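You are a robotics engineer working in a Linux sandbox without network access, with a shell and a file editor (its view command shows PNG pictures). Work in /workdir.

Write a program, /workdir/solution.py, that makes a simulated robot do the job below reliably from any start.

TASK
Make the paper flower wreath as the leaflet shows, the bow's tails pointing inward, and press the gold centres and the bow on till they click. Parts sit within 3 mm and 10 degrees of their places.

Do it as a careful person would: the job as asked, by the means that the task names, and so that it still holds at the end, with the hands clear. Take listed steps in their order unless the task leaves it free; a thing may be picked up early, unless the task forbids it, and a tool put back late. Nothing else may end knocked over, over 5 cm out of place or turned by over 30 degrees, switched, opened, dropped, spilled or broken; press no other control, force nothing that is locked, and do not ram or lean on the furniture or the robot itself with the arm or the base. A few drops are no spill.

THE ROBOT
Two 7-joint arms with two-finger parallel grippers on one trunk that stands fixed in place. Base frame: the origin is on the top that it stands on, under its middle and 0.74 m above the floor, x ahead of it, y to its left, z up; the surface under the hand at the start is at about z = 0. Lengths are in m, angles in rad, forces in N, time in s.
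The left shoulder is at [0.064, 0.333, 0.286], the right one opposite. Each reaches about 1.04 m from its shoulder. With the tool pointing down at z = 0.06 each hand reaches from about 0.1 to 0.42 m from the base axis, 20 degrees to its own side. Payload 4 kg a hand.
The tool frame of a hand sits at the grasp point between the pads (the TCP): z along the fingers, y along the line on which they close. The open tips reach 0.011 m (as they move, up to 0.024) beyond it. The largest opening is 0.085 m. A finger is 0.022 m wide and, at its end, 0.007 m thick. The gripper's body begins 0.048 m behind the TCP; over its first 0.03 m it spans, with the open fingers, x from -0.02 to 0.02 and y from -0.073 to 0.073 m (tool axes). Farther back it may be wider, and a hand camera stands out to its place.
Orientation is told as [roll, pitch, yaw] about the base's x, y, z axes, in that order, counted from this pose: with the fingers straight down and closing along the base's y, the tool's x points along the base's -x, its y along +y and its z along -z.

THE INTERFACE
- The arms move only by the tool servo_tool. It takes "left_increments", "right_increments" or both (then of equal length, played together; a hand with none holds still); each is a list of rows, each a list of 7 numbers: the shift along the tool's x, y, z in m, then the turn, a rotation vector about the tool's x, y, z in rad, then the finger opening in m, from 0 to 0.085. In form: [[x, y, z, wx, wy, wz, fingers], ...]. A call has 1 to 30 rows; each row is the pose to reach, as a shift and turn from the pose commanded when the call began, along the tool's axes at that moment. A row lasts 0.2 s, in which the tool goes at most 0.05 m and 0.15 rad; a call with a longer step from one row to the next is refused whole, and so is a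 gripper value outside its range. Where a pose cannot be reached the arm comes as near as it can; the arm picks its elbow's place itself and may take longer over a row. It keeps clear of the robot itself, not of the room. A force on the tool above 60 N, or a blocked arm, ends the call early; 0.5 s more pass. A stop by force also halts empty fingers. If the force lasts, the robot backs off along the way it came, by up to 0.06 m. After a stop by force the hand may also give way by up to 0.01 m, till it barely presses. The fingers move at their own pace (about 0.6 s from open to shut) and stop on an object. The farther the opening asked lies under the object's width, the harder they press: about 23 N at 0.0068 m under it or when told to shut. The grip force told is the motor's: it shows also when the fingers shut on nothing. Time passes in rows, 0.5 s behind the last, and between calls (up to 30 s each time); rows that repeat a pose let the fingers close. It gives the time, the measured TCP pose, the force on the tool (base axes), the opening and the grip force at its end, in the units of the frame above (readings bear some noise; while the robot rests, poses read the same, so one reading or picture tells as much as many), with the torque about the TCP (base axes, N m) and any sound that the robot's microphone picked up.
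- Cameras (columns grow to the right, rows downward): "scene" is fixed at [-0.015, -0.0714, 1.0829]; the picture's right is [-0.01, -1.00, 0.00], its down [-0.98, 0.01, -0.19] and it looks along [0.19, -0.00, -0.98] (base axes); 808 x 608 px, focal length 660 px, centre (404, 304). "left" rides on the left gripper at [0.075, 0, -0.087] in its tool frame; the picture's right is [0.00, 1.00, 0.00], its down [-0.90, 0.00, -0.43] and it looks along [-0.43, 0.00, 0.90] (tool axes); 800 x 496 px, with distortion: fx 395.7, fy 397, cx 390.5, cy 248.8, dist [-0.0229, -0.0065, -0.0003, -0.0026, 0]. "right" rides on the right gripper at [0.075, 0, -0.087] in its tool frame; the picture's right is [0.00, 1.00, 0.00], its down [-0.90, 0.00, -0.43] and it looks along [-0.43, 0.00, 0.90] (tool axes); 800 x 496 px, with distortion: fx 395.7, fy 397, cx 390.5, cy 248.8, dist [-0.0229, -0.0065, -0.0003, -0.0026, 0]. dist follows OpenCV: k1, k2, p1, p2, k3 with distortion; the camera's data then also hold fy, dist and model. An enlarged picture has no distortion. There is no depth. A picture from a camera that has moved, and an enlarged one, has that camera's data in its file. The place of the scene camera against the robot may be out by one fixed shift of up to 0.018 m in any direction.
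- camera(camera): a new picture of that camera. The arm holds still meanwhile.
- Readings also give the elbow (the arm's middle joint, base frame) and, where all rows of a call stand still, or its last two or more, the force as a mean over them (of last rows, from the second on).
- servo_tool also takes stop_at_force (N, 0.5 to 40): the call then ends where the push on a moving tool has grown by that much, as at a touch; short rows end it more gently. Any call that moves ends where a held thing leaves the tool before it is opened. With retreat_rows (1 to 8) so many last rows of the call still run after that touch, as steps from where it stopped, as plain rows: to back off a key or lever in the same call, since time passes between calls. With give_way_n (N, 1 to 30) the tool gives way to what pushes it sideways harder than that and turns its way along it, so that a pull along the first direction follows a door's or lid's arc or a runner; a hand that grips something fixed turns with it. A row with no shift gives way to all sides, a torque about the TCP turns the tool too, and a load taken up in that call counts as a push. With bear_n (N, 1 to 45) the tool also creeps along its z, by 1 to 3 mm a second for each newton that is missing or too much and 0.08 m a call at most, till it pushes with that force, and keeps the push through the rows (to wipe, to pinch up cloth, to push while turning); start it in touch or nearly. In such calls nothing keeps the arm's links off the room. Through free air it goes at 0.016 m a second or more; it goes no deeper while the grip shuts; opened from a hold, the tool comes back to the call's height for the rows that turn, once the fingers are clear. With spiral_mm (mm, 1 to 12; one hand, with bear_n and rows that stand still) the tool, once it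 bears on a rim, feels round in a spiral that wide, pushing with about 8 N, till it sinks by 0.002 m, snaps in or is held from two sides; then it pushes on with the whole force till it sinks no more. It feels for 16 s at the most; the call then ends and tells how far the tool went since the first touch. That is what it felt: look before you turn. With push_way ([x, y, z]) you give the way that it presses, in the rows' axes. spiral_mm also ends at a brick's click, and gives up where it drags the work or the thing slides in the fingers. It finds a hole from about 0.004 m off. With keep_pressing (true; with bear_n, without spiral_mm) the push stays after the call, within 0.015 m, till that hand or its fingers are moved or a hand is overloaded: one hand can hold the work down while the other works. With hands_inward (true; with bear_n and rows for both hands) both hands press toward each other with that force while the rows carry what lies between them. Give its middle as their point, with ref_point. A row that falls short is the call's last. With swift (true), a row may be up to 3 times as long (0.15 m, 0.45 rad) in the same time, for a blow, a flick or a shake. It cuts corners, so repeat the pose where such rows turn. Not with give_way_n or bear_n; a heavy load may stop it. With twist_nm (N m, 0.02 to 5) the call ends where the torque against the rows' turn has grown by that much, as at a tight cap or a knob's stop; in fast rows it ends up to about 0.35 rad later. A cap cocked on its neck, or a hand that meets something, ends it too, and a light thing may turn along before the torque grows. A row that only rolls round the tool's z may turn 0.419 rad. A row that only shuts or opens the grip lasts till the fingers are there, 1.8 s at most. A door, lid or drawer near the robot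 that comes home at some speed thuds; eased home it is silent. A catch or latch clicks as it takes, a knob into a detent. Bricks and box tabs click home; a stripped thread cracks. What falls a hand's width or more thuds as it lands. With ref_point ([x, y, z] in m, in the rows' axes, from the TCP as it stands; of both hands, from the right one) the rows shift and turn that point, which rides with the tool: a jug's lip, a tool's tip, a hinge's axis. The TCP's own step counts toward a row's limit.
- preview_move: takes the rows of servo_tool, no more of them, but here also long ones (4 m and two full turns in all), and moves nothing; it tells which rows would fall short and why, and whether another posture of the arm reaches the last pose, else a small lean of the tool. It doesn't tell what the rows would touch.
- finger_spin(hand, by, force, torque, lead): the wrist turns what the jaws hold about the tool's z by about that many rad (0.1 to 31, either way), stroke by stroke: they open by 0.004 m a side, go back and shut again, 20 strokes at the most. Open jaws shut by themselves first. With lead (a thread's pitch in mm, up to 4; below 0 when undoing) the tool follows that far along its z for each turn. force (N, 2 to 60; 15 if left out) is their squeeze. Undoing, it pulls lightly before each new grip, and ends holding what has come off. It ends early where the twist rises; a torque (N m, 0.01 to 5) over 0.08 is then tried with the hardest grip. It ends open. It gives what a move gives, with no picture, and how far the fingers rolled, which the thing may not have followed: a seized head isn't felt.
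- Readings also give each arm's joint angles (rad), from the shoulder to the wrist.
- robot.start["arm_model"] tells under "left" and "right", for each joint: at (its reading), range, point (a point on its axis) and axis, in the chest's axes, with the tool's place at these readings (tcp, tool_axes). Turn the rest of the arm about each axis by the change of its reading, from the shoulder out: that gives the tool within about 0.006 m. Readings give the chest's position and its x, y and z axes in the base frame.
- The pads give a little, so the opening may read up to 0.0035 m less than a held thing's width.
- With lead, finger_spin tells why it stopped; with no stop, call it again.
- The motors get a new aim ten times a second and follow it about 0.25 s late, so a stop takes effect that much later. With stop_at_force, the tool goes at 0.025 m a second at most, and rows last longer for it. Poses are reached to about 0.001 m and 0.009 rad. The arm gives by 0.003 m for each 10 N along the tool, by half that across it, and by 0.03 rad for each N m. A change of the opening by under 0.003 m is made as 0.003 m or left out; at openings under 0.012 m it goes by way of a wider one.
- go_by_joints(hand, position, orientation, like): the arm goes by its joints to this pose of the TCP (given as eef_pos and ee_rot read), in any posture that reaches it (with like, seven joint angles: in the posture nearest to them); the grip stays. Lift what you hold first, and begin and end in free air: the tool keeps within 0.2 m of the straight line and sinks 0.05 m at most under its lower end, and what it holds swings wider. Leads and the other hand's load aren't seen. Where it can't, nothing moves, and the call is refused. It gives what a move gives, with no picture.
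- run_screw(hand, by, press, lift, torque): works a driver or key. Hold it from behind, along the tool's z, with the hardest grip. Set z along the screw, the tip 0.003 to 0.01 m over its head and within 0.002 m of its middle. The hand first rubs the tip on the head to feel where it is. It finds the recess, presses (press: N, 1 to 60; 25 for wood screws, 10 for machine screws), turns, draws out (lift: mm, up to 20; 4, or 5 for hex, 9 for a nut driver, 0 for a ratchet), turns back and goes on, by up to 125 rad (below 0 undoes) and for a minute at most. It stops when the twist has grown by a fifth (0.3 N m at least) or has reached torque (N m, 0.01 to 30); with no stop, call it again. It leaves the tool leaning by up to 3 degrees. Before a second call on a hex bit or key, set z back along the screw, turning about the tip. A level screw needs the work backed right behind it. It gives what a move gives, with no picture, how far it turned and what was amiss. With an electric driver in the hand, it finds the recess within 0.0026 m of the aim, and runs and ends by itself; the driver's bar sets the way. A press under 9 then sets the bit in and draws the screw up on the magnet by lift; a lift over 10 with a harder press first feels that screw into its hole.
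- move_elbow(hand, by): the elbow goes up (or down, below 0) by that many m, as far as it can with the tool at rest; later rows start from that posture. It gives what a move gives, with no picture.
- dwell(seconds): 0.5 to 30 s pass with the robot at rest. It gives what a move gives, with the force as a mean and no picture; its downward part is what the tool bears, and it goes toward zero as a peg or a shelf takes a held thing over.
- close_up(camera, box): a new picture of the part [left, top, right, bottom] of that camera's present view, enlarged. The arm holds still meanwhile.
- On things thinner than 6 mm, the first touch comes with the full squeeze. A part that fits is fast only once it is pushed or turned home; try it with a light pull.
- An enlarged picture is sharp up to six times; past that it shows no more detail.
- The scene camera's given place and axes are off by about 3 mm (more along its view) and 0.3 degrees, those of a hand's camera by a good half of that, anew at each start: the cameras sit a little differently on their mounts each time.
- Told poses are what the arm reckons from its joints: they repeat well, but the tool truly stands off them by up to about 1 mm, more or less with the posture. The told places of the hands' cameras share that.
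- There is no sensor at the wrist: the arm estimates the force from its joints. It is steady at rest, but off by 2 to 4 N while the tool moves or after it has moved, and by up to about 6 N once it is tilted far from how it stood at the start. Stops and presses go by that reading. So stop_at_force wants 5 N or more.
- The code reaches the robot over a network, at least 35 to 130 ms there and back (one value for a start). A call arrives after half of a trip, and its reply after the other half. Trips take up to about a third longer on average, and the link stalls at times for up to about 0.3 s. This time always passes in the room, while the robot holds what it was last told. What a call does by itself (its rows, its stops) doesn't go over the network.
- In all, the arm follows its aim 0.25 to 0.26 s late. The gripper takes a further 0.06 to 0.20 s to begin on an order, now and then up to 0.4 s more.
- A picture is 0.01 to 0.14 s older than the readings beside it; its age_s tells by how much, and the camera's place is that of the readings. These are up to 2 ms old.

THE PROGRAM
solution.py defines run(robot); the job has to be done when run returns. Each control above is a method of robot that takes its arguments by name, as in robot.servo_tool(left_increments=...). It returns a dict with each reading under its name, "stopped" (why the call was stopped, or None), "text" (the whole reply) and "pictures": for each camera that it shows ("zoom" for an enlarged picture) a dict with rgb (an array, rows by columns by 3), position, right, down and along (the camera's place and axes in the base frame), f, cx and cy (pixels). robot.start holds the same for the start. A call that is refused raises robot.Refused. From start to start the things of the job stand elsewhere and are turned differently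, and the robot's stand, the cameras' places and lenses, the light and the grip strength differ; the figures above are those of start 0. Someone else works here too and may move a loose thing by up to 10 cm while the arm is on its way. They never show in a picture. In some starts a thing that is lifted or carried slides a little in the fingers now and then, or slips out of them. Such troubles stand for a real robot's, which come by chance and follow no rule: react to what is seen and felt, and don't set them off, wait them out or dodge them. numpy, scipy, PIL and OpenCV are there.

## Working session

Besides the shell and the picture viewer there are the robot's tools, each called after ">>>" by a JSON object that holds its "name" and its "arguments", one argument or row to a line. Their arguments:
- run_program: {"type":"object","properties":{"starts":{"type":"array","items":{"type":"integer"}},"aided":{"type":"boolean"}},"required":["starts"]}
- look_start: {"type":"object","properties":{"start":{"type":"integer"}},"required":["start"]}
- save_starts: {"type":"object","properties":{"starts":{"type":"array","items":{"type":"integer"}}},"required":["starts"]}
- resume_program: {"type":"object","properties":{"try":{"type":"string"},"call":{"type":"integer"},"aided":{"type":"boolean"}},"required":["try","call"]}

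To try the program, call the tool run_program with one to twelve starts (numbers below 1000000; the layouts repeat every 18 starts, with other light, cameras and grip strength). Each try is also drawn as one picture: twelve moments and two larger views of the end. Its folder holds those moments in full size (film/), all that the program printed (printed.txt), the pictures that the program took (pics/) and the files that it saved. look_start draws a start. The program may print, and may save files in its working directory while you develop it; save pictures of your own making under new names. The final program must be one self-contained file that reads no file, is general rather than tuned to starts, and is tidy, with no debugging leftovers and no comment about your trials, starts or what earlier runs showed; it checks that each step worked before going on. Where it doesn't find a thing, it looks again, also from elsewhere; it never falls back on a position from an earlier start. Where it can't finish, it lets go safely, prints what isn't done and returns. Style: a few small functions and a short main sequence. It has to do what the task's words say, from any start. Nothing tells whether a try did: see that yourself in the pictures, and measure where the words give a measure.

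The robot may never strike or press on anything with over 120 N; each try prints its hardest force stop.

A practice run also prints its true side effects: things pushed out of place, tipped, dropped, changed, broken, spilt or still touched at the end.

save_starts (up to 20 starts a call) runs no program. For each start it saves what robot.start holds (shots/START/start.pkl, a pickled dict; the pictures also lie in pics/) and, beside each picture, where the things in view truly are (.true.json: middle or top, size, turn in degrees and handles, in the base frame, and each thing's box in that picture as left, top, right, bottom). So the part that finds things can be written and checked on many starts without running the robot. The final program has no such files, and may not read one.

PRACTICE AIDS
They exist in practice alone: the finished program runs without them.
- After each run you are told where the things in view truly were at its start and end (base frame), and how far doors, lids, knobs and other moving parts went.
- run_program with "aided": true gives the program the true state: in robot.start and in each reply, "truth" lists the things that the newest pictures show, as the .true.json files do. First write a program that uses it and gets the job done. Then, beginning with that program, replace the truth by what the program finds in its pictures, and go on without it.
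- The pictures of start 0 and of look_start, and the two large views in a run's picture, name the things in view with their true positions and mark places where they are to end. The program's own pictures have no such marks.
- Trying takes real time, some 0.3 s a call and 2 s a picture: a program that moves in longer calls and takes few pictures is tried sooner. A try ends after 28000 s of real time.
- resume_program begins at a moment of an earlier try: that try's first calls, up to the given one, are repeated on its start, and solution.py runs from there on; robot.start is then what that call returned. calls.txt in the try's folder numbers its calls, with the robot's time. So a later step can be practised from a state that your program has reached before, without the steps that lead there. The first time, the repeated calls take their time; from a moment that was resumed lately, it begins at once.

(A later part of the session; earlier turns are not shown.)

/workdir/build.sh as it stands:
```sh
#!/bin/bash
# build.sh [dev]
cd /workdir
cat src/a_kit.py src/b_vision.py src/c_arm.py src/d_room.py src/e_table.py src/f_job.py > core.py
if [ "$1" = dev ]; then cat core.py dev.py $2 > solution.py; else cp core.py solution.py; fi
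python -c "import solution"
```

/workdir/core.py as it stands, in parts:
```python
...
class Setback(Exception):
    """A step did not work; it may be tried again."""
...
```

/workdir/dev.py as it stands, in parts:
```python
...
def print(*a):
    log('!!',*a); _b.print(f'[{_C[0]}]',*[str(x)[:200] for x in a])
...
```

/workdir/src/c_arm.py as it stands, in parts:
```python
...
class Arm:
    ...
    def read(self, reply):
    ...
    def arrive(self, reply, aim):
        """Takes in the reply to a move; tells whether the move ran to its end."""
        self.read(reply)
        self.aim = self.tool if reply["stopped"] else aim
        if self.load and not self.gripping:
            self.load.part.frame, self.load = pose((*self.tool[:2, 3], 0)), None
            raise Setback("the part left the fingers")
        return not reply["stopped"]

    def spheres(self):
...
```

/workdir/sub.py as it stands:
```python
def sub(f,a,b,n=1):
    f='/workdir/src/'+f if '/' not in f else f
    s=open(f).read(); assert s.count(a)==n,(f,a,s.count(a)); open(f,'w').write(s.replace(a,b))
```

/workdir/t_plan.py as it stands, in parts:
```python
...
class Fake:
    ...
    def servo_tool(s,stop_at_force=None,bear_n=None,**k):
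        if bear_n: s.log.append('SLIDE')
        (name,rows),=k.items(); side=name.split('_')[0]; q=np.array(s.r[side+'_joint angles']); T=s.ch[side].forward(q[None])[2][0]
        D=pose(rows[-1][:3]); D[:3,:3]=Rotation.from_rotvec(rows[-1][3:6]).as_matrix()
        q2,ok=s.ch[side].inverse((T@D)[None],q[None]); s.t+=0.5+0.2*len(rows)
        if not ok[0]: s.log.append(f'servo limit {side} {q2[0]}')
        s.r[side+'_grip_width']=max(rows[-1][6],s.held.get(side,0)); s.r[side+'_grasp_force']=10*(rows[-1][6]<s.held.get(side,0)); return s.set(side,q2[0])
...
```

```bash
cd /workdir && sed -n 950,1491p solution.py
```

```text
    def __init__(self, kind, colour, frame):
        self.kind, self.colour, self.frame = kind, colour, frame
        self.shape, self.lie = SHAPES[kind], SHAPES[kind].upright

    @property
    def place(self):
        return self.frame[:3, 3]

    @property
    def fallen(self):
        return self.lie is not self.shape.upright

    def gauge(self, arm, reach=0.006, turn=15 * DEG, others=()):
        """Measures it in an enlarged picture, upright or in other lies; gives 0 if it doesn't show."""
        picture = arm.look(self.place + (0, 0, 0.005), self.shape.radius + reach + 0.002)
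        lies = (self.shape.upright, *others)
        frames, scores = zip(*(close_pose(picture, lie, self.frame, reach, turn) for lie in lies))
        best = np.argmax([score + 0.04 * (lie is self.lie) for lie, score in zip(lies, scores)])
        if scores[best] < 0.55:
            return 0
        self.lie, self.frame = lies[best], frames[best]
        return scores[best]


@dataclass(eq=False)
class Load:
    part: Part
    grip: Grip
    hold: np.ndarray        # the part's pose in the tool frame


class Table:
    """Where the ring and the loose parts were last seen, and how to look for them."""

    def __init__(self, robot, room):
        self.robot, self.room = robot, room
        self.parts, self.mounted, self.ring = [], [], pose((0.3, 0, 0))
        self.seen = np.zeros(TABLE.shape[:2], bool)
        self.scene_shift = np.zeros(3)
        self.misses = []        # poses of the tool in which it has just failed to take a part

    def survey(self, picture):
        """The colour masks of a picture's top view, and the mask of what it shows."""
        spheres = np.concatenate([MAST, *(arm.spheres() for arm in self.room.arms)])
        shown = table_shown(picture, self.room.leaflet, spheres)
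        return top_view(picture, shown), shown

    def scene(self):
        return Picture.of(self.robot.camera(camera="scene")["pictures"]["scene"], self.scene_shift)

    def note(self, picture):
        """Enters the loose parts that a picture shows."""
        masks, shown = self.survey(picture)
        self.seen |= shown
        masks["green"] &= self.off_ring(TABLE) > 0.005
        sights = np.array([peg_tip(self.ring, peg) for peg in PEGS]) - picture.position
        pegs = picture.position + sights * (TABLE[0, 0, 2] - picture.position[2]) / sights[:, 2:]
        for kind, colour, place in find_blobs(masks, shown):
            known = any(length((part.place - place)[:2]) < 0.012 for part in self.loose(kind, colour))
            on_peg = length((pegs - place) * LEVEL).min() < 0.02
            if known or on_peg or length(place - self.ring[:3, 3]) > REGION:
                continue
            frame, score = rough_pose(picture, SHAPES[kind].upright, pose(place), 0.01)
            if score > 0.27:
                self.enter(Part(kind, colour, frame))

    def loose(self, kind, colour):
        return [part for part in self.parts if (part.kind, part.colour) == (kind, colour)]

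    def enter(self, part):
        self.parts = [other for other in self.parts if length((other.place - part.place)[:2]) > 0.018]
        self.parts.append(part)

    def forget(self, part):
        self.parts = [other for other in self.parts if other is not part]

    def view(self, point, arms):
        """Takes one of the arms to where its camera overlooks a point, and gives that arm."""
        options = [(2 * abs(lean) + 10 * abs(back - 0.235),
                    [pose(point, yaw) @ pose(tilt=(0, lean)) @ FINGERS_DOWN @ pose((0, 0, -back))], None)
                   for yaw, lean, back in product(ALL_ROUND, (0, -0.35, 0.35), (0.235, 0.17))]
        return self.room.go([way for arm in arms for way in self.room.ways_of(arm, arm.opening, options)]).arm

    def explore(self, near, arms):
        """Yields pictures of the table piece by piece: round near first, then where none has looked."""
        weight = (np.exp(-(length(TABLE - near) / 0.12) ** 2)
                  + np.exp(-(length(TABLE - self.ring[:3, 3]) / 0.35) ** 2) * np.where(self.seen, 0.1, 0.4))
        weight *= self.room.free(TABLE).min(0) > 0
        for _ in range(24):
            gain = cv2.blur(weight, (75, 75)) * (weight > 0)
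            point = TABLE[np.unravel_index(gain.argmax(), gain.shape)]
            try:
                picture = self.view(point, arms).look()
            except Setback:
                weight *= length(TABLE - point) > 0.12
                continue
            shown = cv2.erode(self.survey(picture)[1].astype(np.uint8), np.ones((25, 25))) > 0
            weight *= ~shown & (length(TABLE - point) > 0.05)
            yield picture

    def locate_ring(self, arms):
        """Measures the ring from above; that also tells how the scene camera is shifted."""
        spotted, share = find_ring(self.survey(self.scene())[0])
        for picture in self.explore(spotted if share > 0.3 else self.ring[:3, 3], arms):
            middle, seen = find_ring(self.survey(picture)[0])
            if seen < 0.3:
                continue
            arm = self.view(middle, arms)
            middle, _ = find_ring(self.survey(arm.look())[0])
            ring, score = ring_pose(arm.look(middle, 0.11), middle)
            if score > 0.5:
                self.ring = ring
                if share > 0.55 and length(ring[:3, 3] - spotted) < 0.04:
                    self.scene_shift += ring[:3, 3] - spotted
                return
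        raise Setback("the ring is not to be seen")

    def search_wreath(self, kind, colour):
        """Looks for a part on and beside the wreath, where it may lie aslant or on top of something."""
        shape, middle = SHAPES[kind], self.ring[:3, 3] + (0, 0, 0.012)
        taken = [part.place for part in self.mounted + self.parts if part.kind == kind]
        arm = self.view(middle, self.room.arms)
        picture = arm.look()
        self.note(picture)
        size = round(shape.radius / CELL)
        tinted = cv2.blur(self.survey(picture)[0][colour].astype(np.float32), (size, size)) > 0.5

        def unknown(place):
            return all(length((place - other) * LEVEL) > 0.008 for other in taken)

        def plausible(place):
            seen_at = picture.at_height(picture.project(place), TABLE[0, 0, 2])
            return tinted[cell_of(seen_at)] and unknown(place)

        near = cv2.dilate(tinted.astype(np.uint8), np.ones((13, 13)))
        windows = [place for place in middle + WINDOWS if near[cell_of(place)]]
        slants = SLANTS[:1] if shape.upright.marks is None else SLANTS
        finds = sorted((rough_pose(picture, shape.upright, pose(place, 0, slant), 0.012)
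                        for place, slant in product(windows, slants)), key=lambda find: -find[1])
        parts = [Part(kind, colour, frame) for frame, _ in finds if plausible(frame[:3, 3])][:6]
        scores = {part: part.gauge(arm, 0.006, np.pi, shape.fallen) for part in parts}
        for part in sorted(parts, key=scores.get, reverse=True):
            if part.lie.marks is None:
                self.settle(part, picture.position)
            if scores[part] and unknown(part.place):
                self.enter(part)
                return

    def find(self, kind, colour, near, lost):
        """The loose part of this kind closest to near, or to where one was lost; searches for it."""
        if lost:
            near = lost.place
            if length(near - self.ring[:3, 3]) < RING_OUTER + 0.05:
                self.search_wreath(kind, colour)
        if not self.loose(kind, colour):
            self.room.withdraw()
            self.note(self.scene())
        search = self.explore(near, self.room.arms)
        while not self.loose(kind, colour) and (picture := next(search, None)):
            self.note(picture)
        if not self.loose(kind, colour):
            self.search_wreath(kind, colour)
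        if not self.loose(kind, colour):
            raise Impasse(f"the {colour} {kind} is nowhere to be seen")
        return min(self.loose(kind, colour), key=lambda part: length(part.place - near))

    def measure(self, arm, part):
        """Looks at a part from just above; forgets it if it isn't there."""
        picture = arm.look()
        self.note(picture)
        part.frame, _ = rough_pose(picture, part.lie, part.frame, 0.012)
        if part not in self.parts or not part.gauge(arm, 0.004, np.pi, part.shape.fallen):
            self.forget(part)
            raise Setback("it is not where it was seen")
        if part.lie.marks is None:
            self.settle(part, picture.position)
        elif tilt_of(part.frame) < 4 * DEG:
            part.frame = levelled(part.frame)
        part.frame[2, 3] = max(part.frame[2, 3], -0.6 * MM)

    def off_ring(self, points):
        radius = length(points[..., :2] - self.ring[:2, 3])
        return np.maximum(radius - RING_OUTER, RING_INNER - radius)

    def space(self, points, apart_from=None):
        """The level distance of points from the ring and the loose parts."""
        distance = self.off_ring(points)
        for part in self.parts:
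            if part is not apart_from:
                distance = np.minimum(distance, length((points - part.place)[..., :2]) - part.shape.radius)
        return distance

    def level(self, points):
        """The height of the wreath, as far as it is made, under points; 0 beside it."""
        tips = [peg_tip(self.ring, peg) for peg in PEGS]
        heights = [tip[2] * (length((points - tip) * LEVEL) < 0.0035) for tip in tips]
        heights.append(RING_TOP * (self.off_ring(points) < MM))
        for part in self.mounted:
            x, y, _ = apply(np.linalg.inv(part.frame), points).T
            rim = np.minimum(part.shape.radius + MM, 0.029 - 0.015 * np.abs(wrap(np.arctan2(y, x), 60 * DEG)))
            top = 0.013 if part.shape.clicks else petal_height(np.maximum(np.hypot(x, y) / MM, 8.5)) * MM
            heights.append((part.shape.seat + top) * (np.hypot(x, y) < rim))
        return np.max(heights, axis=0)

    def settle(self, part, eye):
        """Puts a part whose height no picture tells where the line of sight meets wreath or table."""
        sight = eye - part.place - (0, 0, 0.006)
        places = part.place + np.outer(np.linspace(0.02, 0, 21) - part.place[2], sight / sight[2])
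        part.frame = pose(places[np.argmax(self.level(places) > places[:, 2] - MM / 2)], yaw_of(part.frame))
# ---------------------------------------------------------------- handling a part

def grasp_pose(grip, yaw, lean=0.0):
    """The tool's pose in the part's frame; a leaning hand takes it near the pads' lower corners."""
    edge = np.clip(grip.edge + 0.02 * lean, -0.006, max(0.006, grip.edge))
    height = max(grip.height, 0.0012 + (PAD_HALF - abs(edge)) * abs(np.sin(lean)))
    return (pose((0, 0, height), yaw) @ pose(tilt=(0, lean)) @ FINGERS_DOWN
            @ pose((edge, 0, -tip_reach(grip.width))))


def tipping_pose(load):
    """The tool's pose, against the spot where a fallen part is to land, that stands it on edge."""
    radius, middle = load.part.shape.radius, apply(load.hold, (0, 0, 0.005))
    tool = pose((-radius, 0, radius + 0.003), tilt=(0, load.grip.tipped)) @ FINGERS_DOWN @ pose(-middle)
    hand = hand_spheres(load.grip.width)
    return shifted(tool, z=max(0, (hand[:, 3] + 0.001 - apply(tool, hand[:, :3])[:, 2]).max()))


def mounting_ways(table, arm, shape, grip, hold, peg):
    """Ways to the peg for a part so held: beside it, where the camera sees it; over it; down."""
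    options, turns = [], np.arange(0, 359 * DEG, shape.upright.period or 20 * DEG)
    for yaw in yaw_of(table.ring) + shape.yaw + turns:
        seated = pose((*peg_tip(table.ring, peg)[:2], shape.seat), yaw) @ np.linalg.inv(hold)
        options.append((0, [at_hover(seated @ pose((-0.045, 0, 0))), at_hover(seated), seated], yaw))
    return table.room.ways([arm], grip.opening, options)


def fitted_grasp(table, part, grip, yaw, lean, share):
    """The tool's pose for a grip that follows a share of the part's slant, and how cramped it is."""
    middle = pose((0, 0, 0.006))
    frame = levelled(part.frame @ middle, share) @ np.linalg.inv(middle)
    sides = apply(middle @ pose(yaw=yaw), [(0, grip.width / 2, 0), (0, -grip.width / 2, 0)])
    lower_side = (apply(part.frame, sides) - apply(frame, sides))[:, 2].min()
    tool = shifted(frame @ grasp_pose(grip, yaw, lean), z=lower_side)
    soles = apply(tool, fingertips(grip.width, grip.play))
    lift = max(0, (table.level(soles) - soles[:, 2]).max() + 0.5 * MM)
    crowding = np.clip(0.01 - table.space(soles, part).min(), 0, 0.014)
    return shifted(tool, z=lift), 300 * crowding + np.interp(lift, (0, 0.002, 0.03), (0, 3, 150))


def grasping_ways(table, arm, part, peg):
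    """Ways to take a part; those that can go on to its peg are much preferred."""
    ways, shares = [], (1, 0.5, 0) if tilt_of(part.frame) > DEG else (1,)
    for rank, grip in enumerate(part.lie.grips):
        options, onward = [], {}
        for yaw in grip.yaws:
            key = yaw % round(part.lie.period / DEG or 1)
            if grip.mounts and key not in onward:
                hold = np.linalg.inv(grasp_pose(grip, yaw * DEG))
                onward[key] = [way.cost for way in mounting_ways(table, arm, part.shape, grip, hold, peg)]
            for lean, share in product(grip.leans, shares):
                tool, cramp = fitted_grasp(table, part, grip, yaw * DEG, lean * DEG, share)
                direct = bool(lean == 0 and share == 1 and cramp < 5 and onward.get(key))
                cost = rank + cramp + 4 * abs(lean - grip.leans[0]) * DEG
                cost += min(*onward[key], 3) / 2 if direct else 4
                cost += 10 * sum(agree(tool, miss, 0.004, 10 * DEG) for miss in table.misses)
                grasp = np.linalg.inv(part.frame) @ tool
                options.append((cost, [at_hover(tool), tool], (grip, grasp, direct)))
        ways += table.room.ways([arm], grip.opening, options)
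    return ways


def approach(table, part, peg):
    """Takes a hand over a part, again and again till the part lies as it was planned for."""
    table.room.widen(part.place, 0.1)
    for _ in range(4):
        ways = [way for arm in table.room.arms for way in grasping_ways(table, arm, part, peg)]
        if not ways:
            table.forget(part)
        way = table.room.go(ways)
        lie, planned = part.lie, part.frame
        table.measure(way.arm, part)
        if part.lie is lie and agree(planned, part.frame, 0.005, 6 * DEG):
            return way.arm, *way.choice
    raise Setback("it does not stay in its place")


def pick_up(table, arm, part, grip, grasp):
    """Lowers the open fingers round a part, grips it, checks its width and lifts it."""
    tool = part.frame @ grasp
    table.misses.append(tool)
    arm.move(shifted(tool, z=0.02))
    if not arm.move(tool, 0.003, stop_at_force=8):
        raise Setback("the fingers met something")
    if grip.sink:
        arm.move(shifted(tool, z=-grip.sink))
    arm.set_fingers(grip.width - grip.squeeze)
    if not arm.gripping or not -0.0045 < arm.width - grip.width < 0.0025:
        arm.set_fingers(grip.opening)
        raise Setback("the fingers did not close on it")
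    table.parts.remove(part)
    arm.load = Load(part, grip, np.linalg.inv(arm.tool) @ part.frame)
    arm.rise()
    table.misses.clear()


def regauge(arm):
    """Measures how the part sits in the fingers now."""
    part = arm.load.part
    part.frame = arm.tool @ arm.load.hold
    if not part.gauge(arm):
        raise Setback("it sits askew in the fingers")
    arm.load.hold = np.linalg.inv(arm.tool) @ part.frame


def let_go(arm, opening):
    arm.load = None
    arm.set_fingers(opening)
    arm.rise()


def free_spots(table, arm, peg):
    """The best spots (cost, place) for the held part: clear ones from which it can go to its peg."""
    shape = arm.load.part.shape
    spots = TABLE[::15, ::15][table.seen[::15, ::15]] * LEVEL
    space = np.minimum(table.space(spots), table.room.free(spots).min(0) - 0.03) - shape.radius
    costs = 40 * np.maximum(0.05 - space, 0) + 3 * length(spots - arm.tool[:3, 3])
    usable = (space > 0.015) & (spots[:, 0] > 0.06) & (length(spots - table.ring[:3, 3]) < 0.45)
    grip = shape.upright.grips[0]
    grasp = grasp_pose(grip, 0)
    options = [(0, [pose(spots[k], yaw) @ grasp], k) for k in np.flatnonzero(usable) for yaw in (0, np.pi)]
    takers = [taker for taker in table.room.arms
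              if mounting_ways(table, taker, shape, grip, np.linalg.inv(grasp), peg)]
    onward = np.full(len(spots), 10.0)
    for way in table.room.ways(takers, grip.opening, options):
        onward[way.choice] = min(onward[way.choice], way.cost)
    costs += 2 * onward + 1000 * ~usable
    return [(costs[k], spots[k]) for k in np.argsort(costs)[:80]]


def set_down(table, arm, peg):
    """Lays the held part on a free spot, or stands it on edge there, so that it tips over."""
    part, tipping = arm.load.part, arm.load.grip.tipped
    if tipping:
        release, opening = tipping_pose(arm.load), 2 * part.shape.radius + 0.015
    else:
        release, opening = np.linalg.inv(arm.load.hold), arm.load.grip.width + 0.008
    hand = hand_spheres(opening)
    low = hand[apply(release, hand[:, :3])[:, 2] - hand[:, 3] < 0.033]
    options = []
    for (cost, spot), yaw in product(free_spots(table, arm, peg), ALL_ROUND):
        tool = pose(spot, yaw) @ release
        crowding = max(0, (low[:, 3] - table.space(apply(tool, low[:, :3]))).max())
        options.append((cost + 500 * crowding, [at_hover(tool), tool], pose(spot, yaw)))
    part.frame = table.room.go(table.room.ways([arm], opening, options)).choice
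    arm.move(shifted(part.frame @ release, z=0.015))
    arm.move(part.frame @ release, 0.002, stop_at_force=8)
    if tipping:
        part.lie = part.shape.upright
    table.parts.append(part)
    let_go(arm, opening)


def sight_peg(table, arm, peg):
    """Carries the part beside its peg and measures that; gives its tip and the part's yaw on it."""
    load = arm.load
    for _ in range(3):
        yaw = table.room.go(mounting_ways(table, arm, load.part.shape, load.grip, load.hold, peg)).choice
        expected = peg_tip(table.ring, peg)
        tip = find_peg(arm.look(expected, 0.012), expected, 0.006)
        if tip is not None:
            table.ring = shifted(table.ring, *(tip - expected))
            return tip, yaw
        table.locate_ring([arm])
    raise Setback("its peg is not to be seen")


def thread(arm, tip, yaw):
    """Lowers the held part over the peg; tells whether the peg went into its hole."""
    shape = arm.load.part.shape

    def tool_at(height):
        return pose((*tip[:2], height), yaw) @ np.linalg.inv(arm.load.hold)

    regauge(arm)
    arm.move(at_hover(tool_at(0)))
    arm.move(tool_at(tip[2] + 0.005), 0.008)
    regauge(arm)
    arm.move(tool_at(tip[2] + 0.0015), 0.002)
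    tips = apply(tool_at(0), fingertips(arm.width))[:, 2].min()
    lowest = min(max(shape.seat + (0.002 if shape.clicks else 0.001), shape.floor - tips), tip[2] - 0.004)
    arm.move(tool_at(lowest), 0.001, stop_at_force=8)
    regauge(arm)
    miss = (arm.tool @ arm.load.hold)[:3, 3] - (*tip[:2], lowest)
    return arm.clicked or (miss[2] < 0.0018 and length(miss[:2]) < 0.0025)


def press(arm):
    """Pushes straight down, harder step by step, till it clicks; then eases off."""
    start = arm.aim
    for depth in np.arange(0.002, 0.03, 0.002):
        if arm.clicked or arm.force[2] > 30:
            break
        arm.move(shifted(start, z=-depth), 0.001)
    arm.move(shifted(arm.aim, z=arm.tool[2, 3] - arm.aim[2, 3]), 0.004)


def press_from_above(arm, frame):
    """Presses a part that stands on its peg with the tips of the shut fingers."""
    arm.set_fingers(0.0)
    over = pose((*frame[:2, 3], frame[2, 3] + 0.018 + tip_reach(0)), yaw_of(arm.aim @ FINGERS_DOWN))
    arm.move(at_hover(over) @ FINGERS_DOWN)
    arm.move(over @ FINGERS_DOWN, 0.004, stop_at_force=8)
    press(arm)
    arm.rise()


def put_on(table, arm, peg):
    """Puts the held part on its peg and measures how it sits there; tells whether it clicked."""
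    part, arm.clicked = arm.load.part, False
    for aside in (0, 0.8 * MM, -0.8 * MM):
        tip, yaw = sight_peg(table, arm, peg)
        if thread(arm, tip + aside * arm.tool[:3, 0], yaw):
            break
        arm.rise()
    else:
        raise Setback("it does not go on its peg")
    if part.shape.clicks:
        press(arm)
    let_go(arm, arm.load.grip.width + 0.008)
    part.frame = pose((*tip[:2], part.shape.seat), yaw)
    if part.shape.clicks and not arm.clicked:
        press_from_above(arm, part.frame)
    if not arm.clicked and not part.gauge(arm):
        raise Setback("it is not on its peg")
    table.enter(part)
    return arm.clicked


def twist(table, part, turn):
    """Turns a flower on its peg, bearing on it with a fingertip on either side of the peg."""
    opening = 0.01
    tools = [pose(part.place + (0, 0, tip_reach(opening)), yaw) @ FINGERS_DOWN for yaw in ALL_ROUND]
    options = [(0, [at_hover(tool), tool, tool @ pose(yaw=-turn)], tool) for tool in tools]
    way = table.room.go(table.room.ways(table.room.arms, opening, options))
    arm = way.arm
    table.forget(part)
    arm.move(shifted(way.choice, z=0.015))
    arm.move(way.choice, 0.002, stop_at_force=5)
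    arm.move(arm.aim @ pose(yaw=-turn), bear_n=4)
    arm.aim = arm.tool
    arm.rise()


def free_hands(table, peg):
    """Lifts the hands off the work and lays down what they hold."""
    for arm in table.room.arms:
        arm.rise()
        if arm.load:
            set_down(table, arm, peg)


def advance(table, part, peg):
    """Does what a loose part needs next; tells whether it is now as the leaflet shows it."""
    shape, off_peg = part.shape, length((part.place - peg_tip(table.ring, peg)) * LEVEL)
    if not shape.clicks and not part.fallen and off_peg < 0.004 and part.place[2] < shape.seat + 0.003:
        turn = wrap(yaw_of(table.ring) + shape.yaw - yaw_of(part.frame), shape.upright.period)
        if abs(turn) < 8.5 * DEG:
            return True
        twist(table, part, turn)
        return False
    arm, grip, grasp, direct = approach(table, part, peg)
    pick_up(table, arm, part, grip, grasp)
    if direct:
        return put_on(table, arm, peg)
    set_down(table, arm, peg)
    return False


def mount(table, kind, colour, peg):
    """Gets one part onto its peg, whatever it takes: clearing, righting or moving it first."""
    part = None
    for _ in range(20):
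        try:
            free_hands(table, peg)
            if part not in table.parts:
                part = table.find(kind, colour, peg_tip(table.ring, peg), part)
            if advance(table, part, peg):
                table.forget(part)
                table.mounted.append(part)
                return
        except Setback as reason:
            print(f"Trouble with the {colour} {kind}: {reason}.")
    raise Impasse(f"the {colour} {kind} could not be put on")


def get_bearings(robot, arms):
    """Finds the leaflet, takes the arms out of the scene camera's view and finds ring and parts."""
    pictures = [Picture.of(robot.start["pictures"]["scene"]), *(arm.first_picture for arm in arms)]
    for _ in range(4):
        leaflet, score = find_leaflet(pictures)
        if score > 0.4:
            break
        for arm in arms:
            arm.move(shifted(arm.aim, z=0.04) @ pose(yaw=0.6))
        pictures[1:] = [arm.look() for arm in arms]
    else:
        raise Impasse("the leaflet is not to be seen")
    table = Table(robot, Room(arms, leaflet))
    table.room.withdraw()
    table.locate_ring(arms)
    table.room.withdraw()
    scene = table.scene()
    table.room.leaflet, _ = find_leaflet([scene, *pictures])
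    table.note(scene)
    return table


def abandon(arm):
    """Lowers what the hand holds till it touches, lets go and lifts the hand clear."""
    load, arm.load = arm.load, None
    if load:
        arm.move(shifted(arm.aim, z=-(arm.tool @ load.hold)[2, 3]), 0.004, stop_at_force=6)
        arm.set_fingers(load.grip.opening)
    arm.rise()


def run(robot):
    arms, steps = [Arm(robot, "left"), Arm(robot, "right")], list(STEPS)
    try:
        table = get_bearings(robot, arms)
        while steps:
            mount(table, *steps[0])
            del steps[0]
        table.room.withdraw()
        print("The wreath is done.")
    except (Impasse, Setback, robot.Refused) as reason:
        for arm in arms:
            abandon(arm)
        print(f"Stopped: {reason}.")
        for kind, colour, peg in steps:
            print(f"Not done: the {colour} {kind} on the {peg} peg.")
```

```bash
cd /workdir && cat lg.sh && cat dev.py | head -120; ls -d tries/* 2>/dev/null | tail -5; ls | head -80
```

```text
#!/bin/bash
# lg.sh run from to
awk -v a=$2 -v b=$3 '/^  [0-9]+ /{c=$1} c>=a&&c<=b' runs/$1/log.txt | sed -E 's/ q \[[^]]*\]//; s/\[ +/[/g; s/ +/ /g; s/\{.camera.: .(left|right).(, .box.*)?\}//' | cut -c1-${4:-170}


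# ---- development overlay
np.set_printoptions(precision=3,suppress=True,linewidth=220)
import time as _time, builtins as _b
_N=[0];_C=[0];_T=[0.0];_F=[]
def log(*a):
    if not _F: _F.append(open('log.txt','w'))
    _b.print(*a,file=_F[0],flush=True)
def print(*a):
    log('!!',*a); _b.print(f'[{_C[0]}]',*[str(x)[:200] for x in a])
def fmt(T): return None if T is None else f"({T[0,3]*1e3:.1f},{T[1,3]*1e3:.1f},{T[2,3]*1e3:.1f}) yaw {yaw_of(T)/DEG:.1f} tilt {tilt_of(T)/DEG:.1f}"
def draw(name,picture,lines,point,half,step):
    v=picture.around(point,half,step); im=np.clip(np.exp(v.log)-8,0,255).astype(np.uint8)[...,::-1].copy()
    for a in v.project(lines[:,0]): cv2.circle(im,tuple(np.round(a*16).astype(int).tolist()),14,(0,255,255),-1,cv2.LINE_AA,4)
    cv2.putText(im,f'{_C[0]} {name}',(3,14),0,0.5,(255,255,0)); cv2.imwrite(f'd{_C[0]:04d}_{name}.jpg',im)
class _Spy:
    def __init__(s,r): s.r=r; s.start=r.start; s.Refused=r.Refused
    def __getattr__(s,name):
        def f(**k):
            _C[0]+=1
            try: r=getattr(s.r,name)(**k)
            except s.r.Refused as e: log(_C[0],name,'REFUSED',e,k); raise
            side=k.get('hand') or ('left' if 'left_increments' in k else 'right' if 'right_increments' in k else None)
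            if side:
                p=np.array(r[side+'_eef_pos'])*1e3; a=np.array(r[side+'_ee_rot'])/DEG
                extra={k:v for k,v in r.items() if not k.startswith(('left','right','chest')) and k not in ('text','pictures','time_s','arm_model','truth','head pan, tilt') and v is not None}
                log(f"  {_C[0]} t{r['time_s']:.0f} {name[:2]} {side[0]} {p.round(1)} {a.round(1)} w {r[side+'_grip_width']*1e3:.1f} g {r[side+'_grasp_force']} F {r[side+'_contact_force']} q {np.array(r[side+'_joint angles']).round(2)} {extra or ''}")
            else: log(f"  {_C[0]} {name} {k}")
            return r
        return f
_run=run
def run(robot): _run(_Spy(robot))
_cp,_ro,_pg,_rp,_fl=close_pose,rough_pose,find_peg,ring_pose,find_leaflet
def close_pose(p,s,g,*a):
    f,sh=_cp(p,s,g,*a)
    if s.marks is not None: log('    exact',fmt(f),round(sh,2))
    if sh>0.55 or s.marks is not None:
        r=0.016 if s.body is not None else length(s.outline).max()+0.008
        draw('close%d'%(sh*100),p,outline(p,s,f) if s.marks is None else apply(f,s.marks),g[:3,3]+(0,0,0.005),r,r/160)
    return f,sh
def rough_pose(p,s,g,*a):
    f,sc=_ro(p,s,g,*a); log('    rough',fmt(g),'->',fmt(f),round(float(sc),2))
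    return f,sc
def find_peg(p,g,r):
    t=_pg(p,g,r); log('    peg',g*1e3,None if t is None else t*1e3); draw('peg',p,edges(circle(1*MM,0,10))+(g if t is None else t),g,0.012,0.075*MM); return t
def ring_pose(p,m):
    f,sc=_rp(p,m); log('    ring',fmt(f),sc); draw('ring',p,np.concatenate([edges(circle(4*MM,0,8))+peg_tip(f,k) for k in PEGS]),m,0.11,0.4*MM); return f,sc
def find_leaflet(p):
    f,sc=_fl(p); log('leaflet',fmt(f),sc); return f,sc
_mount=mount
def mount(table,*a):
    log('=== STEP',a,[f'{p.colour[:2]}{p.kind[:2]}{p.place[0]*1e3:.0f},{p.place[1]*1e3:.0f}' for p in table.parts]); return _mount(table,*a)
_go=Room.go
def _go2(s,ways):
    w=_go(s,ways); c=s.clearance(w.arm,w.joints,w.opening,s.other(w.arm).spheres())[:,:3].min(0)
    log(f'    way {w.arm.side} cost {w.cost:.1f} clear {c*1e3}',(f'width {w.choice[0].width} direct {w.choice[2]}' if isinstance(w.choice,tuple) else '')); return w
Room.go=_go2
_rg=regauge
def regauge(arm):
    h=arm.load.hold; _rg(arm); log(f'    slid {length(h[:3,3]-arm.load.hold[:3,3])*1e3:.1f} hold',fmt(FINGERS_DOWN@arm.load.hold))
_run2=run
def run(robot):
    _run2(robot)
    T=robot.camera(camera='scene').get('truth')
    if not T: return
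    T=T['things'] if isinstance(T,dict) else T
    ring=[t for t in T if t['name']=='wreath ring'][0]; R=pose((*ring['centre'][:2],0),ring['yaw']*DEG); out=[]
    for t in T:
        n=t['name']; k='leaf' if 'rosette' in n else 'centre' if 'centre' in n else 'bow' if 'paper bow' in n else n.split()[0]
        if k not in SHAPES: continue
        d=min(length((np.array(t['centre'])-peg_tip(R,p))[:2]) for p in FLOWERS) if k!='bow' else length(apply(R,(0,0.062,0))[:2]-t['centre'][:2])
        a=0 if k=='centre' else wrap((t['yaw']-ring['yaw'])*DEG-SHAPES[k].yaw,SHAPES[k].upright.period)/DEG
        z=t['centre'][2]-dict(leaf=.014,large=.016,small=.018,centre=.025,bow=.015)[k]
        out.append((d*1e3,abs(a),abs(z)*1e3))
    _b.print('VERDICT',len(out),np.max(out,0).round(1))
build.sh
cal1.py
cal2.py
cal3.py
core.py
dev.py
e1.py
e2.py
e3.py
e4.py
ext.pkl
g1.py
g2.py
g3.py
glare.pkl
lay.py
lg.sh
lib0.py
lib1.py
pics
pv.py
runs
sh.py
shots
slips.py
solution.py
solution_clean_v1.py
src
src_bak1
src_bak2
src_bak3
src_bak4
src_bak5
start0
sub.py
t_bow.py
t_bow2.py
t_bow3.py
t_bow4.py
t_bow5.py
t_cs.py
t_cs2.py
t_cs3.py
t_cs4.py
t_dbg.py
t_dbg2.py
t_dbg3.py
t_det.py
t_ext.py
t_g.py
t_glare.py
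t_glare2.py
t_glare3.py
t_gold.py
t_gold2.py
t_leaf.py
t_lf.py
t_lie.py
t_lie2.py
t_plan.py
t_room.py
t_rt.py
t_s.py
t_sq.py
t_top.py
t_v.py
t_vis.py
util.py
v
x1.py
x2.py
x3.py
x4.py
x5.py
x6.py
x7.py
x8.py
```

```bash
cd /workdir && ls -d runs/044* && grep -n "!!" runs/044*1019*/log.txt | head; grep -n "STEP ('small', 'red'" runs/044*1019*/log.txt | cut -c1-300
```

```text
runs/044_start1014
runs/044_start1017
runs/044_start1019
352:!! Trouble with the red small: the fingers did not close on it.
463:!! Trouble with the gold centre: it is not where it was seen.
604:!! Trouble with the purple bow: it is not where it was seen.
663:!! The wreath is done.
337:=== STEP ('small', 'red', 'red') ['pubo339,-386', 'blsm312,53', 'goce401,23', 'goce257,-280', 'goce124,-117', 'resm155,-312']
```

```bash
cd /workdir && sed -n 337,372p runs/044_start1019/log.txt | sed -E 's/ q \[[^]]*\]//; s/\[ +/[/g; s/ +/ /g' | cut -c1-190
```

```text
=== STEP ('small', 'red', 'red') ['pubo339,-386', 'blsm312,53', 'goce401,23', 'goce257,-280', 'goce124,-117', 'resm155,-312']
 178 t300 se l [299.8 -50.7 74.7] [0.4 0. 157.3] w 43.7 g 0.1 F [-0.5, 0.1, -1.1] 
 179 t304 go l [155.4 -312. 75.1] [0. -12. -144.1] w 43.7 g 0.0 F [-0.6, 0.8, -0.3] 
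 way left cost 7.1 clear [228.661 105.227 16.778] width 0.033600000000000005 direct False
 180 camera {'camera': 'left'}
 rough (250.5,-383.8,0.0) yaw 0.0 tilt 0.0 -> (248.8,-385.9,0.0) yaw 159.0 tilt 0.0 0.69
 rough (155.4,-312.3,0.0) yaw 6.0 tilt 0.0 -> (154.7,-315.3,0.0) yaw 6.0 tilt 0.0 0.69
 181 close_up {'camera': 'left', 'box': [309, 169, 482, 276]}
 rough (154.7,-315.3,0.0) yaw 6.0 tilt 0.0 -> (154.9,-315.1,0.0) yaw 9.0 tilt 0.0 0.81
 exact (154.3,-315.4,-0.6) yaw 7.1 tilt 0.1 1.0
 rough (154.7,-315.3,0.0) yaw 6.0 tilt 0.0 -> (152.5,-316.9,0.0) yaw 6.0 tilt 0.0 0.53
 182 t306 se l [155.2 -314.5 50.1] [0. -12. -143.2] w 43.7 g 0.1 F [-0.7, 1.7, -0.9] 
 183 t309 se l [154.9 -314.6 30.1] [0. -12. -143.2] w 43.7 g 0.0 F [-0.1, 0.5, -0.4] 
 184 t310 se l [154.9 -314.7 30.1] [0. -12. -143.2] w 30.5 g 0.0 F [-0.1, 0.6, -0.4] 
 185 t311 se l [154.9 -314.7 30.1] [0. -12. -143.2] w 43.7 g 0.1 F [-0.1, 0.6, -0.5] 
!! Trouble with the red small: the fingers did not close on it.
 186 t313 se l [155. -314.5 79.6] [0. -12. -143.3] w 43.7 g 0.1 F [-0.4, 0.0, 0.2] 
 187 t318 go l [155.3 -316.2 74.6] [-0.2 -12.2 157.3] w 43.7 g 0.2 F [0.7, -0.5, -1.5] 
 way left cost 7.3 clear [218.027 110.888 13.446] width 0.033600000000000005 direct False
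 188 camera {'camera': 'left'}
 rough (154.3,-315.4,-0.6) yaw 7.1 tilt 0.0 -> (154.7,-314.5,-0.6) yaw 7.1 tilt 0.0 0.7
 189 close_up {'camera': 'left', 'box': [301, 166, 474, 273]}
 rough (154.7,-314.5,-0.6) yaw 7.1 tilt 0.0 -> (154.5,-314.1,-0.6) yaw 7.1 tilt 0.0 0.81
 exact (154.5,-314.1,-0.5) yaw 7.1 tilt 0.2 1.0
 rough (154.7,-314.5,-0.6) yaw 7.1 tilt 0.0 -> (152.1,-313.1,-0.6) yaw 7.1 tilt 0.0 0.52
 190 t320 se l [155. -314.3 44.9] [-0.2 -12.2 157.3] w 43.7 g 0.1 F [0.2, -0.4, -1.1] 
 191 t322 se l [154.9 -314. 25.5] [-0.2 -12.2 157.3] w 43.7 g 0.1 F [0.6, -0.6, -1.2] 
 192 t324 se l [154.9 -314. 25.5] [-0.2 -12.2 157.3] w 33.1 g 7.2 F [0.7, -0.6, -1.0] 
 193 t326 se l [155.4 -314.3 75.3] [-0.2 -12.2 157.3] w 33.1 g 7.7 F [-1.4, 0.5, -0.4] 
 194 t330 go l [200.4 -199.6 75.1] [-0.2 -12.2 150.3] w 33.1 g 7.1 F [-1.5, -0.4, -0.2] 
 way left cost 1.2 clear [184.38 101.442 77.077] 
 195 t332 se l [200. -199.6 41.2] [-0.3 -12.2 150.3] w 33.1 g 7.2 F [0.0, 0.5, -1.0] 
 196 t334 se l [200.1 -200.3 26. ] [-0.3 -12.2 150.3] w 33.1 g 7.4 F [-0.5, -0.4, -0.5] 
 197 t335 se l [200.2 -200.3 25.9] [-0.3 -12.2 150.3] w 41.3 g 0.1 F [-0.4, -0.4, -0.6] 
 198 t338 se l [200.7 -199.9 75.2] [-0.3 -12.2 150.3] w 41.3 g 0.1 F [-0.8, 0.9, -1.7] 
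 199 t340 go l [200.7 -200.1 75.2] [0. 0. 120.] w 41.3 g 0.0 F [-1.3, -0.9, -0.4] 
```

```bash
cd /workdir && sed -n 178,187p runs/044_start1019/calls.txt | cut -c1-400; grep -h "^  [0-9]* t" runs/04[2-6]*/log.txt | grep -o "{.*}" | sed -E 's/[0-9.]+/N/g' | sort | uniq -c | sort -rn | head -20 | cut -c1-260
```

```text
178 299.9 s servo_tool
179 304.2 s go_by_joints
180 304.3 s camera
181 305.0 s close_up
182 306.2 s servo_tool
183 308.6 s servo_tool
184 309.9 s servo_tool
185 311.3 s servo_tool
186 313.3 s servo_tool
187 317.8 s go_by_joints
     73 {'heard': 'snap'}
      5 {'stopped': "stopped in row N (right hand): the force on the tool changed by as much as was asked; the commanded pose now lies on the row's line, as far along as the tool got", 'stopped in row N (right hand)': "the force on the tool changed by as much 
      3 {'stopped': 'stopped (right hand): the held thing left the tool; the commanded pose is now the measured one', 'stopped (right hand)': 'the held thing left the tool; the commanded pose is now the measured one'}
      2 {'stopped': "stopped in row N (left hand): the force on the tool changed by as much as was asked; the commanded pose now lies on the row's line, as far along as the tool got", 'stopped in row N (left hand)': "the force on the tool changed by as much as
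      1 {'stopped': 'stopped in row N (right hand): the held thing left the tool; the commanded pose is now the measured one', 'stopped in row N (right hand)': 'the held thing left the tool; the commanded pose is now the measured one'}
      1 {'stopped': 'stopped in row N (left hand): the held thing left the tool; the commanded pose is now the measured one', 'stopped in row N (left hand)': 'the held thing left the tool; the commanded pose is now the measured one'}
```

```bash
cd /workdir && cat > solution.py <<'EOF'
import numpy as np
from scipy.spatial.transform import Rotation as R
def run(robot):
    s=robot.start
    print(s['left_eef_pos'],s['left_ee_rot'],s['left_joint angles'])
    T=R.from_euler('xyz',s['left_ee_rot']).as_matrix()@np.diag([-1,1,-1.])
    d=T.T@np.array([-0.0011,-0.003,-0.0296])
    rows=[[*(d*min(1,k/2)).tolist(),0,0,0.016*min(1,k/2),0.0436] for k in range(1,5)]
    print(robot.preview_move(left_increments=rows)['text'])
    r=robot.servo_tool(left_increments=rows); print(r['text'])
EOF
```

```text
(no output)
```

>>> {"name": "resume_program", "arguments": {
  "try": "044_start1019",
  "call": 181
}}

```text
start 1019: the program ran to its end; ended at 306 s after 2 calls; force stops 0; side effects: none; picture: runs/047_start1019/film.png
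truly, at the start (base frame, m): wreath ring middle [0.334, -0.113, 0.012], turned -82.0 degrees; leaf rosette middle [0.395, 0.132, 0.005], turned 24.0 degrees; large white flower middle [0.404, -0.464, 0.004], turned 71.0 degrees; small white flower middle [0.312, 0.198, 0.003], turned 93.0 degrees; large red flower middle [0.145, -0.028, 0.004], turned 42.0 degrees; small red flower middle [0.155, -0.315, 0.003], turned -173.0 degrees; leaf rosette middle [0.546, 0.2, 0.005], turned -123.0 degrees; large blue flower middle [0.166, -0.182, 0.004], turned 150.0 degrees; small blue flower middle [0.31, 0.055, 0.003], turned 58.0 degrees; gold flower centre middle [0.401, 0.023, 0.006], turned 72.0 degrees; gold flower centre middle [0.121, -0.117, 0.006], turned -164.0 degrees; gold flower centre middle [0.255, -0.28, 0.006], turned 148.0 degrees; purple paper bow middle [0.338, -0.378, 0.006], turned 168.0 degrees; wreath leaflet middle [0.571, -0.18, 0.133], turned -91.0 degrees
truly, at the end (base frame, m): wreath ring middle [0.334, -0.113, 0.012], turned -82.0 degrees; leaf rosette middle [0.3, -0.051, 0.014], turned -22.0 degrees; large white flower middle [0.301, -0.051, 0.016], turned 128.0 degrees; small white flower middle [0.301, -0.051, 0.018], turned 37.0 degrees; leaf rosette middle [0.319, -0.183, 0.014], turned -143.0 degrees; large red flower middle [0.263, -0.124, 0.016], turned 68.0 degrees; small red flower middle [0.155, -0.315, 0.003], turned -173.0 degrees; leaf rosette middle [0.263, -0.123, 0.014], turned 157.0 degrees; large blue flower middle [0.319, -0.183, 0.016], turned -172.0 degrees; small blue flower middle [0.31, 0.055, 0.003], turned 58.0 degrees; gold flower centre middle [0.401, 0.023, 0.006], turned 72.0 degrees; gold flower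 centre middle [0.121, -0.117, 0.006], turned -164.0 degrees; gold flower centre middle [0.255, -0.28, 0.006], turned 148.0 degrees; purple paper bow middle [0.253, -0.378, 0.006], turned 160.0 degrees; wreath leaflet middle [0.571, -0.18, 0.133], turned -91.0 degrees
[0.1555, -0.3119, 0.075] [0.0, -0.21, -2.515] [1.333, 0.962, 0.012, 1.103, -0.241, 1.012, -1.833]
left hand would fall short: row 2, 3, 4 (row 2: the arm would meet the robot's body; short by 0.006 m and 0.0 rad; no clear posture reaches the last pose from here; it does with the tool turned by [-0.262, 0.052, 0.035] rad about the base axes)
time_s: 306.1
left_eef_pos: [0.1549, -0.3145, 0.0506]
left_ee_rot: [0.002, -0.209, -2.523]
left_contact_force: [-1.0, 1.9, -0.6]
left_ft_torque: [-0.28, -0.25, 0.13]
left_grip_width: 0.0437
left_grasp_force: 0.1
left_joint angles: [1.333, 1.0, 0.007, 1.107, -0.244, 0.972, -1.817]
left_elbow: [0.1479, -0.013, 0.513]
left hand out of reach, approached as far as the arm can: row 2 (row 2: the arm would meet the robot's body; short by 0.006 m and 0.0 rad)
right_eef_pos: [0.2908, -0.5221, 0.4199]
right_ee_rot: [0.0, -0.003, 2.444]
right_contact_force: [-0.4, -0.6, -0.4]
right_ft_torque: [0.23, 0.08, 0.09]
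right_grip_width: 0.0533
right_grasp_force: 0.0
right_joint angles: [-0.518, -0.033, 0.171, 1.531, 0.007, 1.648, -0.007]
right_elbow: [0.0459, -0.3279, 0.706]
left joints allow a turn about the tool's z of: [1.222, -0.349]
chest position: [0.0001, -0.0001, 0.2859]
chest axes: [[1.0, 0.0, 0.0], [0.0, 1.0, 0.0], [0.0, 0.0, 1.0]]
```

```bash
cd /workdir && cp -r src src_bak6 && python - <<'EOF'
from sub import sub
sub('src/c_arm.py','''        self.read(reply)
        self.aim = self.tool if reply["stopped"] else aim
''','''        self.read(reply)
        fell_short = reply["stopped"] or "out of reach" in reply["text"]
        self.aim = self.tool if fell_short else aim
''')
sub('src/c_arm.py','''        return not reply["stopped"]
''','''        return not fell_short
''')
import re
s=open('src/b_vision.py').read()
s=re.sub(r'\btrial\b','fit',s)
open('src/b_vision.py','w').write(s)
EOF
tail -c 200 src/e_table.py | cat -A | tail -3; head -3 src/f_job.py; grep -n "\bfit\b" src/b_vision.py
```

```text
places = part.place + np.outer(np.linspace(0.02, 0, 21) - part.place[2], sight / sight[2])$
        part.frame = pose(places[np.argmax(self.level(places) > places[:, 2] - MM / 2)], yaw_of(part.frame))$
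# ---------------------------------------------------------------- handling a part

def grasp_pose(grip, yaw, lean=0.0):
124:        def misses(fit):
125:            return ((view.project(lines_at(fit)[:, 0]) - found) * normals).sum(1) * clear
185:    values, share = refine(view, light, lambda fit: apply(nudged(frame, fit), lie.marks), np.zeros(6),
205:    """How far a hand's camera truly sits off its told place, judged by the pads, and how well they fit."""
210:    values, share = refine(picture, blur(picture.log.mean(2), 0.7), lambda fit: lines - fit * MM,
```

```bash
cd /workdir && printf '\n\n' >> src/e_table.py && python - <<'EOF'
from sub import sub
sub('src/f_job.py','raise Setback("the fingers met something")','raise Setback("the fingers did not get down to it")')
EOF
./build.sh && grep -n -B3 -A1 "^# -----" solution.py | head -60; awk 'length>110' solution.py | wc -l; python -m pyflakes solution.py 2>&1 | head; ./build.sh dev
```

```text
29-    """The job cannot be finished."""
30-
31-
32:# ---------------------------------------------------------------- geometry
33-
--
95-    return np.array(pieces)
96-
97-
98:# ---------------------------------------------------------------- the kit and the leaflet's plan
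99-
--
252-    return apply(ring, [PEG_CIRCLE * np.cos(bearing), PEG_CIRCLE * np.sin(bearing), height])
253-
254-
255:# ---------------------------------------------------------------- pictures
256-
--
582-    return rings[score.argmax()], score.max()
583-
584-
585:# ---------------------------------------------------------------- the robot's body
586-
--
794-        return Picture.of(data, self.tool[:3, :3] @ self.camera_shift)
795-
796-
797:# ---------------------------------------------------------------- moving through the room
798-
--
940-        raise Setback("no arm can get there")
941-
942-
943:# ---------------------------------------------------------------- what lies on the table
944-
--
1160-        part.frame = pose(places[np.argmax(self.level(places) > places[:, 2] - MM / 2)], yaw_of(part.frame))
1161-
1162-
1163:# ---------------------------------------------------------------- handling a part
1164-
0
python3.13: No module named pyflakes
```

>>> {"name": "run_program", "arguments": {
  "starts": [1019,1,37],
  "aided": true
}}

```text
start 1019: the program ran to its end; ended at 523 s after 336 calls; force stops 0; side effects: none; picture: runs/048_start1019/film.png
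truly, at the start (base frame, m): wreath ring middle [0.334, -0.113, 0.012], turned -82.0 degrees; leaf rosette middle [0.395, 0.132, 0.005], turned 24.0 degrees; large white flower middle [0.404, -0.464, 0.004], turned 71.0 degrees; small white flower middle [0.312, 0.198, 0.003], turned 93.0 degrees; large red flower middle [0.145, -0.028, 0.004], turned 42.0 degrees; small red flower middle [0.155, -0.315, 0.003], turned -173.0 degrees; leaf rosette middle [0.546, 0.2, 0.005], turned -123.0 degrees; large blue flower middle [0.166, -0.182, 0.004], turned 150.0 degrees; small blue flower middle [0.31, 0.055, 0.003], turned 58.0 degrees; gold flower centre middle [0.401, 0.023, 0.006], turned 72.0 degrees; gold flower centre middle [0.121, -0.117, 0.006], turned -164.0 degrees; gold flower centre middle [0.255, -0.28, 0.006], turned 148.0 degrees; purple paper bow middle [0.338, -0.378, 0.006], turned 168.0 degrees; wreath leaflet middle [0.571, -0.18, 0.133], turned -91.0 degrees
truly, at the end (base frame, m): wreath ring middle [0.333, -0.114, 0.012], turned -82.0 degrees; leaf rosette middle [0.3, -0.051, 0.014], turned -22.0 degrees; large white flower middle [0.3, -0.051, 0.016], turned 129.0 degrees; small white flower middle [0.3, -0.051, 0.018], turned 38.0 degrees; leaf rosette middle [0.318, -0.184, 0.014], turned -142.0 degrees; large red flower middle [0.263, -0.124, 0.016], turned 69.0 degrees; small red flower middle [0.263, -0.123, 0.018], turned 158.0 degrees; leaf rosette middle [0.263, -0.124, 0.014], turned 158.0 degrees; large blue flower middle [0.318, -0.183, 0.016], turned -172.0 degrees; small blue flower middle [0.319, -0.183, 0.018], turned 38.0 degrees; gold flower centre middle [0.3, -0.051, 0.025], turned 49.0 degrees; gold flower centre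 middle [0.263, -0.124, 0.025], turned -146.0 degrees; gold flower centre middle [0.318, -0.183, 0.025], turned 146.0 degrees; purple paper bow middle [0.395, -0.105, 0.015], turned -82.0 degrees
[312] Trouble with the purple bow: it is not where it was seen.
[335] The wreath is done.
VERDICT 13 [0.9 1.  0. ]

start 1: the program ran to its end; ended at 550 s after 332 calls; force stops 0; side effects: none; picture: runs/048_start1/film.png
truly, at the start (base frame, m): wreath ring middle [0.32, -0.12, 0.012], turned -90.0 degrees; leaf rosette middle [0.131, -0.085, 0.005], turned 100.0 degrees; large white flower middle [0.075, -0.217, 0.004], turned -104.0 degrees; small white flower middle [0.486, 0.204, 0.003], turned 7.0 degrees; leaf rosette middle [0.464, -0.419, 0.005], turned 165.0 degrees; large red flower middle [0.4, -0.31, 0.004], turned 144.0 degrees; small red flower middle [0.149, -0.169, 0.003], turned 157.0 degrees; leaf rosette middle [0.155, 0.157, 0.005], turned -29.0 degrees; large blue flower middle [0.3, -0.37, 0.004], turned -88.0 degrees; small blue flower middle [0.332, 0.19, 0.003], turned -18.0 degrees; gold flower centre middle [0.137, 0.012, 0.006], turned -137.0 degrees; gold flower centre middle [0.301, 0.056, 0.006], turned 156.0 degrees; gold flower centre middle [0.449, -0.133, 0.006], turned 77.0 degrees; purple paper bow middle [0.334, -0.485, 0.006], turned 23.0 degrees; wreath leaflet middle [0.58, -0.129, 0.133], turned -93.0 degrees
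truly, at the end (base frame, m): wreath ring middle [0.319, -0.12, 0.012], turned -90.0 degrees; leaf rosette middle [0.296, -0.053, 0.014], turned 90.0 degrees; large white flower middle [0.296, -0.053, 0.016], turned -60.0 degrees; small white flower middle [0.296, -0.053, 0.018], turned -30.0 degrees; leaf rosette middle [0.295, -0.187, 0.014], turned -150.0 degrees; large red flower middle [0.249, -0.119, 0.016], turned 180.0 degrees; small red flower middle [0.249, -0.119, 0.018], turned 150.0 degrees; leaf rosette middle [0.248, -0.119, 0.014], turned -31.0 degrees; large blue flower middle [0.295, -0.186, 0.016], turned -60.0 degrees; small blue flower middle [0.294, -0.186, 0.018], turned -91.0 degrees; gold flower centre middle [0.248, -0.119, 0.025], turned -148.0 degrees; gold flower centre middle [0.295, -0.053, 0.025], turned 146.0 degrees; gold flower centre middle [0.294, -0.186, 0.025], turned 47.0 degrees; purple paper bow middle [0.382, -0.12, 0.015], turned -90.0 degrees
[331] The wreath is done.
VERDICT 13 [1.4 1.  0. ]

start 37: the program ran to its end; ended at 574 s after 348 calls; force stops 0; side effects: none; picture: runs/048_start37/film.png
truly, at the start (base frame, m): wreath ring middle [0.32, -0.12, 0.012], turned -90.0 degrees; leaf rosette middle [0.131, -0.085, 0.005], turned 100.0 degrees; large white flower middle [0.075, -0.217, 0.004], turned -104.0 degrees; small white flower middle [0.486, 0.204, 0.003], turned 7.0 degrees; leaf rosette middle [0.464, -0.419, 0.005], turned 165.0 degrees; large red flower middle [0.4, -0.31, 0.004], turned 144.0 degrees; leaf rosette middle [0.155, 0.157, 0.005], turned -29.0 degrees; large blue flower middle [0.3, -0.37, 0.004], turned -88.0 degrees; small blue flower middle [0.332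, 0.19, 0.003], turned -18.0 degrees; gold flower centre middle [0.137, 0.012, 0.006], turned -137.0 degrees; gold flower centre middle [0.301, 0.056, 0.006], turned 156.0 degrees; gold flower centre middle [0.449, -0.133, 0.006], turned 77.0 degrees; purple paper bow middle [0.334, -0.485, 0.006], turned 23.0 degrees; wreath leaflet middle [0.58, -0.129, 0.133], turned -93.0 degrees
truly, at the end (base frame, m): wreath ring middle [0.32, -0.12, 0.012], turned -90.0 degrees; leaf rosette middle [0.296, -0.053, 0.014], turned 89.0 degrees; large white flower middle [0.295, -0.053, 0.016], turned -60.0 degrees; small white flower middle [0.296, -0.053, 0.018], turned -30.0 degrees; leaf rosette middle [0.295, -0.187, 0.014], turned -151.0 degrees; large red flower middle [0.249, -0.119, 0.016], turned -179.0 degrees; small red flower middle [0.249, -0.12, 0.018], turned 150.0 degrees; leaf rosette middle [0.248, -0.12, 0.014], turned -91.0 degrees; large blue flower middle [0.295, -0.187, 0.016], turned -60.0 degrees; small blue flower middle [0.295, -0.187, 0.018], turned -31.0 degrees; gold flower centre middle [0.249, -0.12, 0.025], turned -107.0 degrees; gold flower centre middle [0.296, -0.053, 0.025], turned 166.0 degrees; gold flower centre middle [0.295, -0.187, 0.025], turned 66.0 degrees; purple paper bow middle [0.382, -0.12, 0.015], turned -90.0 degrees
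[15] Trouble with the green leaf: it is not where it was seen.
[39] Trouble with the green leaf: it is not where it was seen.
[62] Trouble with the green leaf: it is not where it was seen.
[269] Trouble with the gold centre: it is not where it was seen.
[347] The wreath is done.
VERDICT 5 [0.8 1.  0. ]
```

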